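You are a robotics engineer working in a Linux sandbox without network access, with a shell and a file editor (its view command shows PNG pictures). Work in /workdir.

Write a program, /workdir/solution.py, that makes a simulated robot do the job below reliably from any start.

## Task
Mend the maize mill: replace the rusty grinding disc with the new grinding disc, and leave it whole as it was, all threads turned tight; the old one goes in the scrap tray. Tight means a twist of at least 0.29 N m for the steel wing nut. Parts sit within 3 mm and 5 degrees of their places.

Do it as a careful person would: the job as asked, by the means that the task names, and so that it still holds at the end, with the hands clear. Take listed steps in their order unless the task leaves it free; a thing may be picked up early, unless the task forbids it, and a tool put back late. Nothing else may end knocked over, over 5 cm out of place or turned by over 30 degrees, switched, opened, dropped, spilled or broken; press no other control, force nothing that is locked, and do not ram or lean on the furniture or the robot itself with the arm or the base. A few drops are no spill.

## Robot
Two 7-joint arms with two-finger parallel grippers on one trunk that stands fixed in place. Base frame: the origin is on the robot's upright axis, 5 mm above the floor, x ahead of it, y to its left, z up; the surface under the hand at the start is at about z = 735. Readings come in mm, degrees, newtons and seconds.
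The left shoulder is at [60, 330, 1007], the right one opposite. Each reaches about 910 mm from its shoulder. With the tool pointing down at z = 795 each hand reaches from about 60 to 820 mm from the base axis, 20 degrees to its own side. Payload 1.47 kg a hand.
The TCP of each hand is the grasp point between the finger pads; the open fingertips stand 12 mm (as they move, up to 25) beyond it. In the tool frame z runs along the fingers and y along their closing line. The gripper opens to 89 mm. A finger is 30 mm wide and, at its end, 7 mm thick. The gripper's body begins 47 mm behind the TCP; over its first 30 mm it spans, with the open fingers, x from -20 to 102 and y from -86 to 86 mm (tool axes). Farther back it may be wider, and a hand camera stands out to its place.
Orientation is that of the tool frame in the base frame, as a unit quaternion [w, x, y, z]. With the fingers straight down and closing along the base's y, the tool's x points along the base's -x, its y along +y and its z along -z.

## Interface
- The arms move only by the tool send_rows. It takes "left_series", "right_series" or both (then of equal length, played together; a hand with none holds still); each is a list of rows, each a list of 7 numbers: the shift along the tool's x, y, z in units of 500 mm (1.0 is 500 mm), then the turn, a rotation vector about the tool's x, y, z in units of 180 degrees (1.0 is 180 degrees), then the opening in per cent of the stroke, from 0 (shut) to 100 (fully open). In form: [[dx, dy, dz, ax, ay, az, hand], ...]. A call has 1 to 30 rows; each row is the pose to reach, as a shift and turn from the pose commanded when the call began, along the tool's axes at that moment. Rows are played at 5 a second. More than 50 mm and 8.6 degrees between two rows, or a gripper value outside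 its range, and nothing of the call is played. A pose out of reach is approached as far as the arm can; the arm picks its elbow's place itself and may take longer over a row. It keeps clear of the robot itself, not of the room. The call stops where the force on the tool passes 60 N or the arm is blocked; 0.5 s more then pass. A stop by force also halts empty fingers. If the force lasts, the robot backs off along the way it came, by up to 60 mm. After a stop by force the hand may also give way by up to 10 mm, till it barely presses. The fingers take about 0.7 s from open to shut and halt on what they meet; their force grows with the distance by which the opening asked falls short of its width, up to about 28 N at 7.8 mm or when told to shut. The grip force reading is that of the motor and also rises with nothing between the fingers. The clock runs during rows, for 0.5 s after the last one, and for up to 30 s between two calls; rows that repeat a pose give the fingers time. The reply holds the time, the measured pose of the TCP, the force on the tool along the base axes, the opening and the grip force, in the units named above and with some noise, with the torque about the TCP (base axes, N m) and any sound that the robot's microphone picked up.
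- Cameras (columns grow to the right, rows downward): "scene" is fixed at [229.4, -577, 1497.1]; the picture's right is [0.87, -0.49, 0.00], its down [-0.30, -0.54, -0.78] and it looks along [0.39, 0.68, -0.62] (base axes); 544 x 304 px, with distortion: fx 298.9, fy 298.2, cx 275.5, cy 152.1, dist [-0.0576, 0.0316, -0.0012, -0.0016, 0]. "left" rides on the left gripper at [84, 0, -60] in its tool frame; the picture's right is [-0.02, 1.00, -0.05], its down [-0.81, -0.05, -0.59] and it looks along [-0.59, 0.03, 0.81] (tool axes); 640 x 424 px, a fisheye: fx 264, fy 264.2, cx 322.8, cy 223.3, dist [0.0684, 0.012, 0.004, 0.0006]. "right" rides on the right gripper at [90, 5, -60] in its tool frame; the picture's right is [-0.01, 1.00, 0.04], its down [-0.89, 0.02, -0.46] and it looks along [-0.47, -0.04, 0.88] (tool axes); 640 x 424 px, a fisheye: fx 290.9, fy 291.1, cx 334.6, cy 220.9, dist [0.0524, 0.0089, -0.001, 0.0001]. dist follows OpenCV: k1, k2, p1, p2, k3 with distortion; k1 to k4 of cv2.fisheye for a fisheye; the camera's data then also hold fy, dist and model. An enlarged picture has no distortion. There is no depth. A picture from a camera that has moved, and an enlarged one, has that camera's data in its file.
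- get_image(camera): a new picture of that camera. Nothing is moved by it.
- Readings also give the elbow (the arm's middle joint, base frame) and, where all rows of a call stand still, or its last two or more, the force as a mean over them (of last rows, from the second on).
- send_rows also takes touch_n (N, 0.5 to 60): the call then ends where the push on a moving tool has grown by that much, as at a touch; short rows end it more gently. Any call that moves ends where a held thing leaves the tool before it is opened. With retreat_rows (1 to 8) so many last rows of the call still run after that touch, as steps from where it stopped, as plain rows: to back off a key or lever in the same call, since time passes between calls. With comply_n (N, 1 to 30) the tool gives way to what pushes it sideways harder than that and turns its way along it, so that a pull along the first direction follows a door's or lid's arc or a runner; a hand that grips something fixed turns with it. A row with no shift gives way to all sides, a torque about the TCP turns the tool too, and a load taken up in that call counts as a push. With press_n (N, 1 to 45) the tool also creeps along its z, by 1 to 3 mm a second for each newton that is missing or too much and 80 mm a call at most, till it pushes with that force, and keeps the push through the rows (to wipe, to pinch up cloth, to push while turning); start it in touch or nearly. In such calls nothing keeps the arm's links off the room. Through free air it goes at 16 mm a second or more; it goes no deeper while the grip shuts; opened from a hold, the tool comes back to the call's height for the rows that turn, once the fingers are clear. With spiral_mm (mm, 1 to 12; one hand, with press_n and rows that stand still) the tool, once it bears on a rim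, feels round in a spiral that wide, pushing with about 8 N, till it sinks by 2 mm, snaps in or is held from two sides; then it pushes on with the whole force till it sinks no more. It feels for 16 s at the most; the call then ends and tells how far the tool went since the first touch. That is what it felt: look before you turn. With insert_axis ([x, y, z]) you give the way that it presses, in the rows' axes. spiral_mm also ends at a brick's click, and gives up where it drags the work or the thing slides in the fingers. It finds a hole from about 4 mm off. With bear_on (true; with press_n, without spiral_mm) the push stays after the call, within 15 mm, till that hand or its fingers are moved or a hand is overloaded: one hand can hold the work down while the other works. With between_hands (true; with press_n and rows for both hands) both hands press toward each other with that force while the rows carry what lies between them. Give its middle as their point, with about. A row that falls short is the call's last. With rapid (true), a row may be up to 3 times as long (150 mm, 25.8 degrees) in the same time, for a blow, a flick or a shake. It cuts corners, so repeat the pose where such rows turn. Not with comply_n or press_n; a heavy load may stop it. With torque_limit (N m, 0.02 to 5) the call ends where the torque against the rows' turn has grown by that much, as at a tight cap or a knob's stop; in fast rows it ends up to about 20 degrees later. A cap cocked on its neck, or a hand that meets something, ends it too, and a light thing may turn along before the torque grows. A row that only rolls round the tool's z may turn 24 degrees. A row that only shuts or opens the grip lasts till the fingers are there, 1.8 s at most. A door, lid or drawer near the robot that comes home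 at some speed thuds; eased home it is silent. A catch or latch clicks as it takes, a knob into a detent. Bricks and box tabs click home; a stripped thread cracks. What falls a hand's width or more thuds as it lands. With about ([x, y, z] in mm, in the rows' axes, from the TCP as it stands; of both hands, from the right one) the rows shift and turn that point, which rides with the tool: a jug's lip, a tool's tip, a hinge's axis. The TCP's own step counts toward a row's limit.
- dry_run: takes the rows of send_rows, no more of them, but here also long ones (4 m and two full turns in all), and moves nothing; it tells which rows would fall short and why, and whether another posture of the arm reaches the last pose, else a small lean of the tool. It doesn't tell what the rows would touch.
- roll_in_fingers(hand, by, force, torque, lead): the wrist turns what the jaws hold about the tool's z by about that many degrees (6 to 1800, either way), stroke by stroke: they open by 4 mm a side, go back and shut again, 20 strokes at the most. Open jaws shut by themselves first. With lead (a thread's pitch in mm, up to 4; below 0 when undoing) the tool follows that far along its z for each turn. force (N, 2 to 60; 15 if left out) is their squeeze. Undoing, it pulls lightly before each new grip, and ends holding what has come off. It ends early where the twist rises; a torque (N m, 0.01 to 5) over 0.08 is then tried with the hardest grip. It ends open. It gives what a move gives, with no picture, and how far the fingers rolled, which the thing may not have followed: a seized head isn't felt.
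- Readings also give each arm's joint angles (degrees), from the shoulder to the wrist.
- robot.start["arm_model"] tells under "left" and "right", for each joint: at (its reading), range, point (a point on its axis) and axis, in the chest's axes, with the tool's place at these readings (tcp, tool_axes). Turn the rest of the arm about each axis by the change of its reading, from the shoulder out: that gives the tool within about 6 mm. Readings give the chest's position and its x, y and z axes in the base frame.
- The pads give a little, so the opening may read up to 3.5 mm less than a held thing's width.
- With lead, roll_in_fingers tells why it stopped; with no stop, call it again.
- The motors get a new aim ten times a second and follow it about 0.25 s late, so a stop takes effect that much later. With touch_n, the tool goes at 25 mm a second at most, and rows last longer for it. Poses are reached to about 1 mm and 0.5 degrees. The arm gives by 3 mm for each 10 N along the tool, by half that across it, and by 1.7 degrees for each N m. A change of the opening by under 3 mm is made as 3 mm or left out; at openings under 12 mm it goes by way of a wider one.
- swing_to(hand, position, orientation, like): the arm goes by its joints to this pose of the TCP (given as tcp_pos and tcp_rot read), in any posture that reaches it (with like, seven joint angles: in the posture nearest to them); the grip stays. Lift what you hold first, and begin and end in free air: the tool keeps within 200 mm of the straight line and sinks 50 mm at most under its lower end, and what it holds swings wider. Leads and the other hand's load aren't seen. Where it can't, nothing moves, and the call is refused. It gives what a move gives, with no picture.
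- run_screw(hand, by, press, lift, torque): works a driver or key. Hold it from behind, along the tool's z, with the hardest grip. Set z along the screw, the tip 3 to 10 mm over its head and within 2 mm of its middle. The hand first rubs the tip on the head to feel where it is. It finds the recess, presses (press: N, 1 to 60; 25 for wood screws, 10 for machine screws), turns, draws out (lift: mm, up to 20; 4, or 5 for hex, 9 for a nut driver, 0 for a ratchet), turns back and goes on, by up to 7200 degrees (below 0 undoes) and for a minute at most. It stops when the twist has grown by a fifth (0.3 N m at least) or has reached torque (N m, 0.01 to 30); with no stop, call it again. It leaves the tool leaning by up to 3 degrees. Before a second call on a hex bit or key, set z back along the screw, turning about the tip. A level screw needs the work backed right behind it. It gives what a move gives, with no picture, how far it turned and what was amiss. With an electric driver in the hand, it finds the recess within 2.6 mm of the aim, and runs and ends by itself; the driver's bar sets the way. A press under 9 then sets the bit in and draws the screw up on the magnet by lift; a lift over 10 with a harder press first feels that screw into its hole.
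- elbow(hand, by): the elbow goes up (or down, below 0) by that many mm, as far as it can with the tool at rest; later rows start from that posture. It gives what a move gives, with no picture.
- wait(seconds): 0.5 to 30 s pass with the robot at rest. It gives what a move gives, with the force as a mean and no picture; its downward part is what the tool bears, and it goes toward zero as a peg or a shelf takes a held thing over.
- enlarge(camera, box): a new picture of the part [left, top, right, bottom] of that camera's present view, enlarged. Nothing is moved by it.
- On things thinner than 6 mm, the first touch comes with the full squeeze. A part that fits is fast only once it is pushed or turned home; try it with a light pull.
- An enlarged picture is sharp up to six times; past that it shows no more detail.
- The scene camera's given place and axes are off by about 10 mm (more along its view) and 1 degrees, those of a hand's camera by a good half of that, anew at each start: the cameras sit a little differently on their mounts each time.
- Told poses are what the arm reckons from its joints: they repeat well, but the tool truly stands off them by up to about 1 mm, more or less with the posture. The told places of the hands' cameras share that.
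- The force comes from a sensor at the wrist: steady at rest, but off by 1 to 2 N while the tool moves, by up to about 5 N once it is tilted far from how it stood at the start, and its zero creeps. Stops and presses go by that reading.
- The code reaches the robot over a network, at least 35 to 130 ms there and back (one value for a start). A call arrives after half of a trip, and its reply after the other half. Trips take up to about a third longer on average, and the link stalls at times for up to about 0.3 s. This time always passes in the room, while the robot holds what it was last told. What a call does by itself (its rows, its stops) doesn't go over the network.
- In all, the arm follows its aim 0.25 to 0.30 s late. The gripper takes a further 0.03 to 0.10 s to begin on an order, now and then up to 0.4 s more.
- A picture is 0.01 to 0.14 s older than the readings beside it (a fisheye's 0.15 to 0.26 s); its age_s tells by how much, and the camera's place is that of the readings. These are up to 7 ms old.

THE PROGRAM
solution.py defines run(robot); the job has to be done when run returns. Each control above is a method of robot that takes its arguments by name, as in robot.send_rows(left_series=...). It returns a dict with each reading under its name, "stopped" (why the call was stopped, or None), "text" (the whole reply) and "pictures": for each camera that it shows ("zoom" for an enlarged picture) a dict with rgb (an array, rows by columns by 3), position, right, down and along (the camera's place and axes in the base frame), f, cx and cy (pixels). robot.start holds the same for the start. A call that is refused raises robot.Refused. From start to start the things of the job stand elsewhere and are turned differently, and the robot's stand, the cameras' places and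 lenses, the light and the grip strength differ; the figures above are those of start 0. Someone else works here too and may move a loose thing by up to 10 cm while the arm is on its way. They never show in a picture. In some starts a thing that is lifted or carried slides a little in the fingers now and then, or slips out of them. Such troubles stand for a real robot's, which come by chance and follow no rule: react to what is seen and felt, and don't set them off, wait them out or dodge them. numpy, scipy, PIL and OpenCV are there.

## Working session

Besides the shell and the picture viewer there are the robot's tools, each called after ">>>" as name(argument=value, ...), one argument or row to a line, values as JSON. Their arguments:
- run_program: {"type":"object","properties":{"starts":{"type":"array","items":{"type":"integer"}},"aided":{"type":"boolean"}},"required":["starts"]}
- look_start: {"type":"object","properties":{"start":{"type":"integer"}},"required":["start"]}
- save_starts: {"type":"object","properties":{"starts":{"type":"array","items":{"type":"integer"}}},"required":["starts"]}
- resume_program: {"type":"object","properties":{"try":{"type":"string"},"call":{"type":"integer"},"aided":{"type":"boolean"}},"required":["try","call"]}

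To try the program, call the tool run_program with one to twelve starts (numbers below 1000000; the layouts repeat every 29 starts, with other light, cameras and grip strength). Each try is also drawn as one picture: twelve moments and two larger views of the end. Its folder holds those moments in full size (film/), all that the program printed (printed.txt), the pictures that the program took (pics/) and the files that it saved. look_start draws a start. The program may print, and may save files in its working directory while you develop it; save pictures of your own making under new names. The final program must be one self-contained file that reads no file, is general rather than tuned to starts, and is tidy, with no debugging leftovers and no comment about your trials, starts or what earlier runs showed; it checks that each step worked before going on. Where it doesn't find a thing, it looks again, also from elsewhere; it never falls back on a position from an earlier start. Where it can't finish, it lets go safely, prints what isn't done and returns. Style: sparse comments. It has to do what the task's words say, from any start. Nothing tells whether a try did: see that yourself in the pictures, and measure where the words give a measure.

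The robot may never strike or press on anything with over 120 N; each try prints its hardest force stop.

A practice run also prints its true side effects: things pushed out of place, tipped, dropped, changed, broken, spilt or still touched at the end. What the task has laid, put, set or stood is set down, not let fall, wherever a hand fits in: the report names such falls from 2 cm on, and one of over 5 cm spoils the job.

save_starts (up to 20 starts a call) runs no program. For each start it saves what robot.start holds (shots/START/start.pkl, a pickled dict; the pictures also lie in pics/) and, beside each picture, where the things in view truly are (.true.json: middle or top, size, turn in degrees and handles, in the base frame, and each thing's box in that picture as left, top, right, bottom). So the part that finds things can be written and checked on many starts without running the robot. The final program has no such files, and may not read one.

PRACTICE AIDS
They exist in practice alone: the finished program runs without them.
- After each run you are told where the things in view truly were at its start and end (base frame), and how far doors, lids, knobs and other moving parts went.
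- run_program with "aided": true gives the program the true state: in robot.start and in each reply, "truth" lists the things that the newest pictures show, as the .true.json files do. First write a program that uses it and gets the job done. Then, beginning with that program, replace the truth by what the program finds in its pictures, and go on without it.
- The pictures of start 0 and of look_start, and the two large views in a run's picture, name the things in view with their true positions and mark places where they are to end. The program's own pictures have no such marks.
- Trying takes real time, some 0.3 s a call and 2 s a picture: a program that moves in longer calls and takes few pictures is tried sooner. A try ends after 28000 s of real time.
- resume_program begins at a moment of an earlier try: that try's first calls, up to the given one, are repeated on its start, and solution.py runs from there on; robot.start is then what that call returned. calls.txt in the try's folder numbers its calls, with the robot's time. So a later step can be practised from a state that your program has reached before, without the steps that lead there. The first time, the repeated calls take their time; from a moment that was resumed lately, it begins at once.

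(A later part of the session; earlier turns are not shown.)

```bash
cd /workdir && grep -E '= |TROUBLE|REFUSED' runs/008_start1/log.txt | grep -v '= grip' | sed 's/  */ /g' | cut -c1-200; grep curve runs/008_start1/log.txt | awk '{printf "%s:%s:%s:%s ", $4,$6,$7,$8}'
```

```text
 77.8 49 = mill [649.5 14.5 748.5] y1.6 t0.0 s 0.9951 table 748.3 mounts [ 0.4 -3.72 12.55 0.21 1. 0.34] [ 4.55 -1.33 -5.81 -0.31 0.09 -0.61] tray [ 530. -306. 748.3] y15.0 t0.0 new [533.8 101.3 748.3
 89.0 52 = seen near wing nut score 0.82 [581.8 12.4 911.5] y69.5 t0.0 TRUE d [ 0.8 0.4 -0.5] y70.0 t0
 167.2 91 = held near wing nut score 0.81 in_hand [ 0.22 -0.03 30.25] axis [-0.76 0.47] yaw 88.1 [582.3 12. 937.5] y-29.6 t0.9 TRUE d [0.3 1. 0.5] y-29.0 t0
 171.9 94 = held near wing nut score 0.79 in_hand [ 0.21 -0.03 30.27] axis [-0.45 0.34] yaw 87.9 [560.9 215.9 768.2] y-89.9 t0.4 TRUE d [ 0.9 -0.1 0.2] y-89.0 t1
 177.1 98 = seen near wing nut score 0.81 [560.6 216. 748.6] y-89.6 t0.0 TRUE d [0.6 0. 1.6] y-89.0 t0
 184.3 101 = seen far wing nut score 0.77 [717.2 16. 910.3] y92.0 t0.0 TRUE d [0.2 0. 0.3] y-88.0 t0
 404.9 184 = held far wing nut score 0.79 in_hand [ 2.02 3.19 35.04] axis [ -2.44 -13.41] yaw -90.6 [719.4 15.1 937.6] y5.4 t1.2 TRUE d [0.4 1.1 0.6] y-175.0 t1
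 410.2 187 = held far wing nut score 0.75 in_hand [ 2.45 3.15 34.72] axis [ -2.77 -13.39] yaw -90.1 [ 465.4 -104.6 769.9] y29.6 t0.4 TRUE d [ 0.4 -0.6 -0.1] y-150.0 t0
 415.6 191 = seen far wing nut score 0.75 [ 464.3 -105.4 748.2] y29.7 t0.0 TRUE d [ 0.3 -0.4 1.2] y-150.0 t0
 421.6 194 = seen bridge score 0.74 [649.9 14.6 887.9] y1.7 t0.0 TRUE d [0.9 0.6 0.9] y-88.0 t0
 429.3 200 = held bridge score 0.73 in_hand [-7.88 -0.45 67.64] axis [6.53 0.55] yaw -0.1 [649.8 14.3 933.9] y2.1 t0.2 TRUE d [0.8 0.3 0.9] y-88.0 t0
 434.9 203 = held bridge score 0.69 in_hand [-8.97 -0.18 68.8 ] axis [7.22 0.24] yaw -0.1 [421.1 237.2 766.2] y0.2 t1.0 TRUE d [ 0.1 -0.8 0.2] y-90.0 t1
 440.2 207 = seen bridge score 0.74 [424.5 239.6 747.7] y0.1 t0.0 TRUE d [0.5 0.6 0.7] y-90.0 t0
 445.5 210 = seen brass cup score 0.81 [650. 14.4 881.7] y1.6 t0.0 TRUE d [1. 0.4 0.7] y-88.0 t0
 451.2 215 = held brass cup score 0.76 in_hand [-0.76 0.12 29.22] axis [ 0.59 -0.04] yaw -31.1 [649. 14.9 900.2] y1.4 t0.5 TRUE d [ 0. -0.1 0.2] y-88.0 t0
 455.9 218 = held brass cup score 0.79 in_hand [-0.97 0.19 29.36] axis [ 0.71 -0.22] yaw -31.1 [634.2 235.1 767.4] y30.1 t0.1 TRUE d [0.2 0.1 0.4] y-60.0 t1
 461.4 222 = seen brass cup score 0.74 [637. 236.3 748.1] y30.2 t0.0 TRUE d [1. 0.3 1.1] y-60.0 t0
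 465.5 225 = seen rusty disc score 0.71 [649.9 14.2 859.8] y1.6 t0.0 TRUE d [0.9 0.2 0.8] y-88.0 t0
 472.6 230 = held rusty disc score 0.79 in_hand [ 0.16 0.12 36.35] axis [ 0.44 -0.18] yaw -16.4 [650.2 14.3 900.2] y1.1 t0.3 TRUE d [0.2 0.3 0.2] y-88.0 t0
 477.5 233 = held rusty disc score 0.77 in_hand [ 0.34 0.1 36.91] axis [ 0.36 -0.21] yaw -13.5 [421. 17.8 766.5] y-33.3 t0.3 TRUE d [ 1. -0.2 0.5] y-123.0 t1
 482.8 237 = seen rusty disc score 0.74 [420. 15.7 747.8] y-30.6 t0.0 TRUE d [ 0. -0.3 -0.2] y-121.0 t0
 495.1 242 = seen rusty disc score 0.79 [419.7 15.6 747.5] y-30.5 t0.0 TRUE d [-0.3 -0.4 -0.5] y-121.0 t0
 501.8 247 = held rusty disc score 0.77 in_hand [ 0.43 0.13 36.27] axis [ 0.36 -0.06] yaw 75.7 [420.2 16. 771.8] y-30.8 t0.4 TRUE d [ 0.2 -1. -0.2] y-121.0 t0
 507.8 251 = held rusty disc score 0.75 in_hand [ 0.41 0.12 36.24] axis [0.47 0.02] yaw 75.9 [ 530.3 -305.9 771.8] y-75.3 t0.2 TRUE d [-0.7 0.1 -0.2] y-165.0 t0
 513.2 255 = seen rusty disc score 0.69 [ 530.1 -305.8 751.6] y-75.6 t0.0 TRUE d [ 0.1 0.2 -0.4] y-166.0 t0
 524.3 261 = seen new disc score 0.72 [534.8 101.3 747.6] y-10.5 t0.0 TRUE d [ 0.8 0.3 -0.4] y-101.0 t0
 527.2 264 = seen new disc score 0.72 [534.5 101.2 747.7] y-10.5 t0.0 TRUE d [ 0.5 0.2 -0.3] y-101.0 t0
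 533.8 269 = held new disc score 0.75 in_hand [ 0.19 0.08 36.11] axis [ 0.02 -0.19] yaw 25.9 [534.2 100.6 772.3] y-11.0 t0.4 TRUE d [ 0.2 -0.4 0.3] y-101.0 t0
 539.3 273 = held new disc score 0.77 in_hand [ 0.31 0.06 36.04] axis [ 0.03 -0.05] yaw 25.7 [649. 14.2 896. ] y1.5 t0.3 TRUE d [ 0. 0.2 -0. ] y-88.0 t0
 542.5 277 = aimed new disc off seat [-0.05 1.28 36.68] [649.5 15.8 896.5] y2.0 t0.3
 546.2 278 = inserted new disc off seat [-0.07 0.64 -0.42]
 548.0 280 = seen new disc score 0.72 [649.5 14.8 860.4] y2.1 t0.0 TRUE d [ 0.5 -0.2 1.4] y-88.0 t0
 552.7 283 = seen brass cup score 0.74 [636.9 235.9 748.1] y30.2 t0.0 TRUE d [ 0.9 -0.1 1.1] y-60.0 t0
 559.8 289 = held brass cup score 0.77 in_hand [-1. 0.25 30.3 ] axis [ 0.55 -0.38] yaw -30.1 [635.5 235.2 772.3] y30.2 t0.6 TRUE d [-0.5 0.2 0.3] y-60.0 t0
 566.3 294 = held brass cup score 0.80 in_hand [-0.91 0.21 30.23] axis [ 0.5 -0.12] yaw -30.1 [649.3 14.7 895.8] y61.6 t0.6 TRUE d [ 0.3 -0.3 -0.2] y-28.0 t1
 569.5 298 = aimed brass cup off seat [ 0.71 1.01 15.89] [650.2 15.5 897.6] y61.7 t0.2
 572.0 299 = inserted brass cup off seat [ 0.56 0.04 -0.4 ]
 573.8 301 = seen brass cup score 0.83 [649.9 14.7 881.7] y1.6 t0.0 TRUE d [-0.1 -0.3 0.7] y-28.0 t0
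 579.1 304 = seen bridge score 0.71 [424.4 239.3 747.9] y0.3 t0.0 TRUE d [0.4 0.3 0.9] y-90.0 t0
 585.5 309 = held bridge score 0.69 in_hand [-8.88 -0.05 68.22] axis [7.63 0.08] yaw 0.0 [423.9 238.9 772.5] y-0.0 t1.0 TRUE d [-0.1 -0.1 -0.5] y-90.0 t1
 591.9 313 = held bridge score 0.68 in_hand [-8.25 -0.08 67.54] axis [7.15 0.08] yaw 0.0 [649.3 14. 930.9] y1.5 t0.3 TRUE d [0.3 0. 0.9] y-88.0 t1
 595.2 317 = aimed bridge off seat [ 1.66 -0.85 43.66] [651.2 13.6 931.5] y2.0 t0.4
 599.4 318 = inserted bridge off seat [ 1.33 0.03 -0.34]
 601.1 320 = seen bridge score 0.70 [650.9 14.5 887.9] y2.2 t0.0 TRUE d [0.9 0.5 0.9] y-88.0 t0
 605.7 323 = seen near wing nut score 0.81 [560.7 216.2 748.5] y-89.4 t0.0 TRUE d [0.7 0.2 1.5] y-89.0 t0
 613.6 329 = held near wing nut score 0.80 in_hand [-0.44 0.01 31.09] axis [-0.2 0.02] yaw 90.1 [559.9 215.6 772.7] y-89.5 t0.3 TRUE d [ 0.9 -0.4 0.7] y-89.0 t0
 619.1 333 = held near wing nut score 0.81 in_hand [-0.03 0.01 30.82] axis [-0.87 0.16] yaw 90.0 [581.4 12.7 930.7] y-88.5 t0.5 TRUE d [ 1.4 -0.3 0.7] y-88.0 t1
 622.4 337 = aimed near wing nut off seat [ 0.91 0.09 19.8 ] [582.8 12.7 929.5] y-88.0 t0.1
 624.2 338 = inserted near wing nut off seat [ 0.87 -0.11 7.8 ]
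 773.9 418 = seen far wing nut score 0.76 [ 464.6 -105.6 748.6] y29.8 t0.0 TRUE d [ 0.6 -0.6 1.6] y-150.0 t0
 781.7 424 = held far wing nut score 0.80 in_hand [ 8.04 0.11 33.54] axis [-14.56 -0.38] yaw -89.1 [ 463.5 -105.5 772.5] y29.1 t0.4 TRUE d [ 0.5 -0.5 0.5] y-150.0 t0
 790.9 429 = held far wing nut score 0.75 in_hand [ 8.33 0.17 33.39] axis [-15.21 -0.75] yaw -89.6 [717. 16.2 930.5] y-87.7 t1.0 TRUE d [-1. 0.2 0.5] y92.0 t0
 794.4 433 = aimed far wing nut off seat [-0.61 0.67 21.41] [716.5 17. 931.1] y-88.5 t0.1
 796.5 434 = inserted far wing nut off seat [-0.91 0.17 7.61]
curve::: 3:113.4:0.12:42.0 6:110.7:0.18:41.6 9:107.6:0.19:42.0 12:104.7:0.22:42.0 15:101.3:0.12:42.0 18:98.2:0.09:41.6 21:95.4:0.02:41.2 24:92.0:-0.04:40.8 27:89.1:-0.08:40.4 30:85.7:-0.21:39.6 33:83.2:-0.18:38.8 36:79.8:-0.27:37.6 39:77.0:-0.04:15.2 42:73.9:0.02:15.2 45:70.9:-0.01:15.2 48:68.1:0.02:15.2 51:64.8:0.0:15.2 54:61.9:0.01:15.2 57:58.8:0.01:15.2 60:55.8:0.02:15.2 63:52.6:0.0:15.2 66:49.7:-0.03:15.2 69:47.1:0.07:15.2 72:43.8:0.15:15.2 75:41.0:0.18:15.2 78:38.2:0.13:15.2 81:35.0:0.1:15.2 84:31.9:0.12:15.2 87:28.9:0.09:15.2 90:26.1:0.08:15.2 93:22.8:0.04:15.2 96:19.7:0.01:14.8 99:16.7:0.01:7.6 102:14.5:0.32:7.6 105:11.8:0.4:7.6 108:8.8:0.45:8.0 111:5.9:0.48:8.0 114:2.8:0.53:8.4 curve::: 3:108.1:0.21:41.6 6:105.2:0.24:41.6 9:102.4:0.26:41.6 12:99.1:0.15:41.6 15:96.1:0.2:41.6 18:93.0:0.07:41.6 21:89.8:0.05:41.2 24:86.9:0.01:40.8 27:83.8:-0.06:40.4 30:80.2:-0.19:39.6 33:77.4:-0.15:38.8 36:74.2:-0.26:38.0 39:71.0:-0.27:36.9 42:68.8:0.0:15.2 45:65.1:-0.01:15.2 48:62.6:0.0:15.2 51:59.2:-0.03:15.2 54:56.5:-0.02:15.2 57:53.3:-0.01:15.2 60:50.4:0.01:15.2 63:47.4:0.01:15.2 66:44.7:0.01:15.2 69:44.7:0.02:15.2 72:42.9:0.07:15.2 75:40.8:0.1:15.2 78:39.5:0.11:15.2 81:38.6:0.04:15.2 84:37.3:0.09:15.2 87:36.1:-0.05:6.0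 90:35.2:0.03:5.6 93:34.2:0.01:5.6 96:32.9:0.02:5.6 99:32.1:0.02:5.6 102:31.1:0.04:5.2 105:30.4:0.05:5.2 108:29.2:0.0:5.2 111:27.9:0.07:5.2 114:26.6:0.08:5.2 117:25.4:0.11:4.8 
```

```bash
cd /workdir && grep -B32 -m1 'TROUBLE' runs/008_start24/log.txt | sed 's/  */ /g; s/, /,/g' | cut -c1-330
```

```text
 490.6 261 = seen rusty disc score 0.65 [ 476.5 -267.3 736.5] y-65.3 t0.0 TRUE d [-0.5 0.7 -0.5] y-155.0 t0
 490.6 261 > travel right [ 380. -420. 1130.]
 494.3 262 . send r 13 [377.5,-419.8,1129.8] w 48.0 f [0.2,0.5,0.3] m [-0.04,0.04,0.01] q [113,35,-146,115,19,95,-21] right joints allow a turn about the tool's z of: [250.0,-170.0]
 495.4 263 . send r 2 [377.6,-419.7,1129.7] w 48.0 f [0.2,0.5,0.2] m [-0.05,0.04,0.01] q [113,35,-146,115,19,95,-21] right joints allow a turn about the tool's z of: [250.0,-170.0]
 495.4 263 > install new disc
 495.4 263 > take left new disc 
 495.4 263 > choose_grip left new disc 
 495.4 263 = grip (np.int64(150),0)
 495.4 263 > travel left [500.1 194.1 807. ] 52.8
 498.0 264 . send l 9 [500.7,194.7,1130.2] w 53.2 f [-0.3,0.1,0.0] m [-0.01,-0.04,0.01] q [36,-2,-18,92,0,89,-12] left joints allow a turn about the tool's z of: [160.0,-180.0]
 500.7 265 . send l 10 [500.6,194.3,807.3] w 52.8 f [-0.4,-0.2,0.2] m [0.04,-0.06,0.01] q [36,13,-19,129,7,37,-18] left joints allow a turn about the tool's z of: [160.0,-230.0]
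 500.7 265 > observe left new disc
 500.7 266 pic 43
 500.7 266 = seen new disc score 0.74 [500.5 194.2 732.2] y-24.6 t0.0 TRUE d [-0.5 0.2 -0.8] y-115.0 t0
 500.7 266 > choose_grip left new disc 
 500.7 266 = grip (np.int64(195),0)
 500.7 266 > travel left [500.5 194.2 806.3] 52.8
 503.7 267 . send l 9 [500.7,194.6,807.1] w 52.8 f [-0.3,-0.2,0.1] m [0.03,-0.05,0.02] q [41,14,-24,129,9,37,25] left joints allow a turn about the tool's z of: [210.0,-180.0]
 505.0 268 . send l 3 [500.9,194.7,806.3] w 52.8 f [-0.2,-0.1,0.1] m [0.01,-0.04,0.01] q [41,14,-24,129,9,37,25] left joints allow a turn about the tool's z of: [210.0,-180.0]
 505.0 268 > observe left new disc
 505.0 269 pic 44
 505.0 269 = seen new disc score 0.76 [500.2 194.1 732.3] y-24.6 t0.0 TRUE d [-0.8 0.1 -0.7] y-115.0 t0
 506.7 270 . send l 3 [500.2,194.0,792.5] w 52.8 f [-0.3,-0.2,0.2] m [0.02,-0.04,0.02] q [40,16,-23,130,11,35,24] left joints allow a turn about the tool's z of: [210.0,-180.0]
 508.6 271 . send l 6 {'touch_n': 5} [501.1,193.4,768.1] w 52.8 f [-0.4,-0.2,0.3] m [0.04,-0.07,0.01] q [39,19,-21,130,13,31,21] left joints allow a turn about the tool's z of: [250.0,-180.0]
 510.4 272 . send l 1 [500.9,193.7,768.3] w 34.4 f [-1.0,0.2,0.7] m [0.13,0.02,0.03] q [39,19,-21,130,13,31,21] left joints allow a turn about the tool's z of: [250.0,-180.0]
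 512.4 273 . send l 6 [500.3,193.8,792.9] w 34.4 f [-0.5,0.0,-3.9] m [0.0,-0.07,0.01] q [40,16,-23,130,10,35,24] left joints allow a turn about the tool's z of: [210.0,-180.0]
 512.4 273 > inspect 
 512.4 274 pic 45
 512.4 274 = held new disc score 0.76 in_hand [-0.48 -0. 36.33] axis [ 0.46 -0.05] yaw 40.1 [499.6 194. 756.7] y-25.4 t0.6 TRUE d [-0.4 -0. -0.3] y-115.0 t0
 512.4 274 > insert left 847.4
 512.4 274 > travel left [569.9 1.7 931.5]
 514.1 275 . send l 14 [500.5,194.6,926.9] w 0.0 f [-0.5,-0.2,0.2] m [0.03,-0.07,0.01] q [41,1,-24,122,0,56,31] left joints allow a turn about the tool's z of: [200.0,-140.0] / stopped in row 5 (left hand): the held thing left the tool; the commanded pose is now the measured one
 514.1 275 TROUBLE the new disc slipped out of the fingers
```

```bash
cd /workdir && awk '$1>=622 && $1<=715' runs/008_start1/log.txt | sed 's/  */ /g; s/, /,/g; s/left joints allow[^]]*]//; s/send l//' | cut -c1-240 | awk 'NR<14 || NR>34' | head -40; awk '$1>=184 && $1<=215' runs/008_start1/log.txt | sed 's/  */ /g; s/, /,/g; s/left joints allow[^]]*]//; s/send l//' | cut -c1-200; grep -c elbo runs/008_start1/log.txt; grep -h -o 'sound.*' runs/008_start*/log.txt | sort | uniq -c
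```

```text
 622.4 337 .  2 [583.3,12.8,960.3] w 41.6 f [0.1,0.2,-0.3] m [-0.04,0.03,-0.02] q [46,30,-21,78,12,74,26] 
 622.4 337 = aimed near wing nut off seat [ 0.91 0.09 19.8 ] [582.8 12.7 929.5] y-88.0 t0.1
 624.2 338 .  6 {'touch_n': 5} [583.2,12.6,948.3] w 41.6 f [-1.2,1.3,3.3] m [-0.01,0.07,-0.02] q [46,31,-21,79,12,72,26] 
 624.2 338 = inserted near wing nut off seat [ 0.87 -0.11 7.8 ]
 625.8 339 .  4 [582.5,12.2,948.4] w 55.2 f [0.2,0.1,-0.1] m [0.0,0.02,-0.02] q [47,30,-21,81,11,70,26] 
 627.5 340 .  1 [582.5,12.6,948.6] w 41.6 f [0.3,0.3,-0.2] m [-0.02,0.03,-0.02] q [47,30,-21,81,11,70,26] 
 629.5 341 .  7 {'torque_limit': 0.15} [581.4,12.1,947.9] w 41.6 f [-2.7,0.4,0.3] m [0.02,0.06,-0.01] q [32,28,-1,81,1,70,-90] 
 632.5 342 .  11 [581.9,11.9,948.2] w 55.5 f [0.1,0.2,0.0] m [-0.03,0.03,-0.01] q [54,32,-32,81,17,71,80] 
 634.0 343 .  1 [581.5,12.2,948.3] w 42.0 f [-2.7,0.8,0.7] m [-0.02,0.01,-0.01] q [54,32,-31,80,17,71,80] 
 636.6 344 .  10 {'torque_limit': 0.15} [582.0,12.9,947.8] w 42.0 f [-2.3,2.4,1.0] m [0.04,0.11,0.0] q [32,28,-1,81,1,70,-90] 
 639.6 345 .  11 [582.2,12.4,947.5] w 55.5 f [0.3,0.3,0.0] m [-0.05,0.05,-0.02] q [54,32,-32,81,17,71,79] 
 641.3 346 .  1 [581.9,12.7,947.3] w 42.0 f [-1.9,2.2,0.7] m [-0.05,0.02,-0.06] q [54,32,-32,81,17,71,79] 
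 643.7 347 .  9 {'torque_limit': 0.15} [581.8,12.3,946.5] w 42.0 f [0.4,0.6,0.0] m [-0.03,0.06,-0.03] q [32,28,-2,81,0,69,-90] 
 699.5 369 .  11 [582.2,12.1,942.8] w 55.5 f [0.0,0.2,-0.2] m [-0.03,0.01,-0.02] q [55,32,-32,81,17,70,79] 
 701.1 370 .  1 [581.9,12.7,942.9] w 42.0 f [-1.9,2.5,0.4] m [-0.06,0.0,-0.05] q [54,32,-32,81,17,71,79] 
 706.5 371 .  24 {'torque_limit': 0.15} [581.7,12.6,942.1] w 42.0 f [0.1,0.2,-0.2] m [-0.04,0.04,0.01] q [32,28,-1,82,0,69,-90] 
 709.6 372 .  11 [582.4,12.5,942.6] w 55.5 f [0.3,0.3,-0.2] m [-0.04,0.05,-0.03] q [54,32,-32,81,17,70,79] 
 711.3 373 .  1 [581.8,12.7,942.6] w 42.0 f [0.3,0.3,-0.1] m [-0.04,0.06,-0.03] q [54,32,-32,81,17,71,79] 
 184.3 100 .  4 [715.6,16.5,981.2] w 56.4 f [0.1,0.2,0.1] m [-0.03,0.0,-0.03] q [28,49,-7,45,6,74,-62] 
 184.3 100 > observe left far wing nut
 184.3 101 pic 23
 184.3 101 = seen far wing nut score 0.77 [717.2 16. 910.3] y92.0 t0.0 TRUE d [0.2 0. 0.3] y-88.0 t0
 184.3 101 > travel left [715.8 20.3 978.8]
 188.4 102 .  16 [714.5,20.5,1017.0] w 56.4 f [0.2,0.0,0.1] m [0.04,0.02,-0.03] q [17,46,9,45,4,75,-156] 
 190.2 103 .  2 [714.5,20.5,978.9] w 56.4 f [0.3,0.1,-0.2] m [0.0,0.03,-0.04] q [18,49,9,45,4,74,-155] 
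 191.3 104 .  3 [715.7,20.6,966.5] w 56.4 f [-0.1,0.1,-0.2] m [0.01,-0.03,-0.03] q [18,51,8,44,3,75,-155] 
 192.3 105 .  2 [715.5,20.0,965.5] w 56.4 f [0.0,0.2,0.0] m [0.01,-0.02,-0.02] q [18,52,8,43,3,75,-155] 
 193.9 106 .  5 {'touch_n': 5} [716.1,20.4,944.6] w 56.4 f [-0.1,0.1,0.0] m [0.0,0.0,-0.02] q [17,50,9,48,3,71,-156] 
 195.1 107 .  3 [716.3,20.7,943.8] w 56.4 f [0.1,0.2,-0.1] m [0.0,0.0,-0.02] q [17,51,9,48,3,71,-156] 
 196.6 108 .  1 [716.3,21.2,943.7] w 41.6 f [0.9,2.7,0.0] m [-0.05,0.04,-0.04] q [17,50,9,48,3,71,-156] 
 199.8 109 .  13 [712.8,15.1,944.1] w 41.6 f [-1.2,3.0,0.2] m [0.0,-0.04,-0.02] q [36,51,-16,49,2,71,-59] 
 201.6 110 .  5 [716.1,20.8,944.6] w 55.2 f [0.1,0.1,-0.1] m [0.0,0.0,-0.02] q [25,50,-6,48,16,72,-68] 
 203.5 111 .  1 [715.6,20.8,944.5] w 41.6 f [0.5,-0.1,-0.1] m [-0.01,0.05,-0.03] q [25,50,-6,49,16,71,-68] 
 207.4 112 .  13 [713.2,14.6,945.0] w 41.6 f [0.5,-0.9,-0.1] m [-0.07,-0.04,0.0] q [42,53,-30,49,15,71,26] 
 213.6 113 .  27 [716.0,20.5,945.6] w 55.5 f [0.1,-0.1,-0.1] m [0.05,0.01,-0.04] q [18,50,7,49,5,70,-154] 
 214.8 114 .  1 [716.1,21.5,945.9] w 41.6 f [-1.9,2.3,0.4] m [-0.01,0.01,-0.05] q [18,50,7,49,5,70,-154] 
4
```

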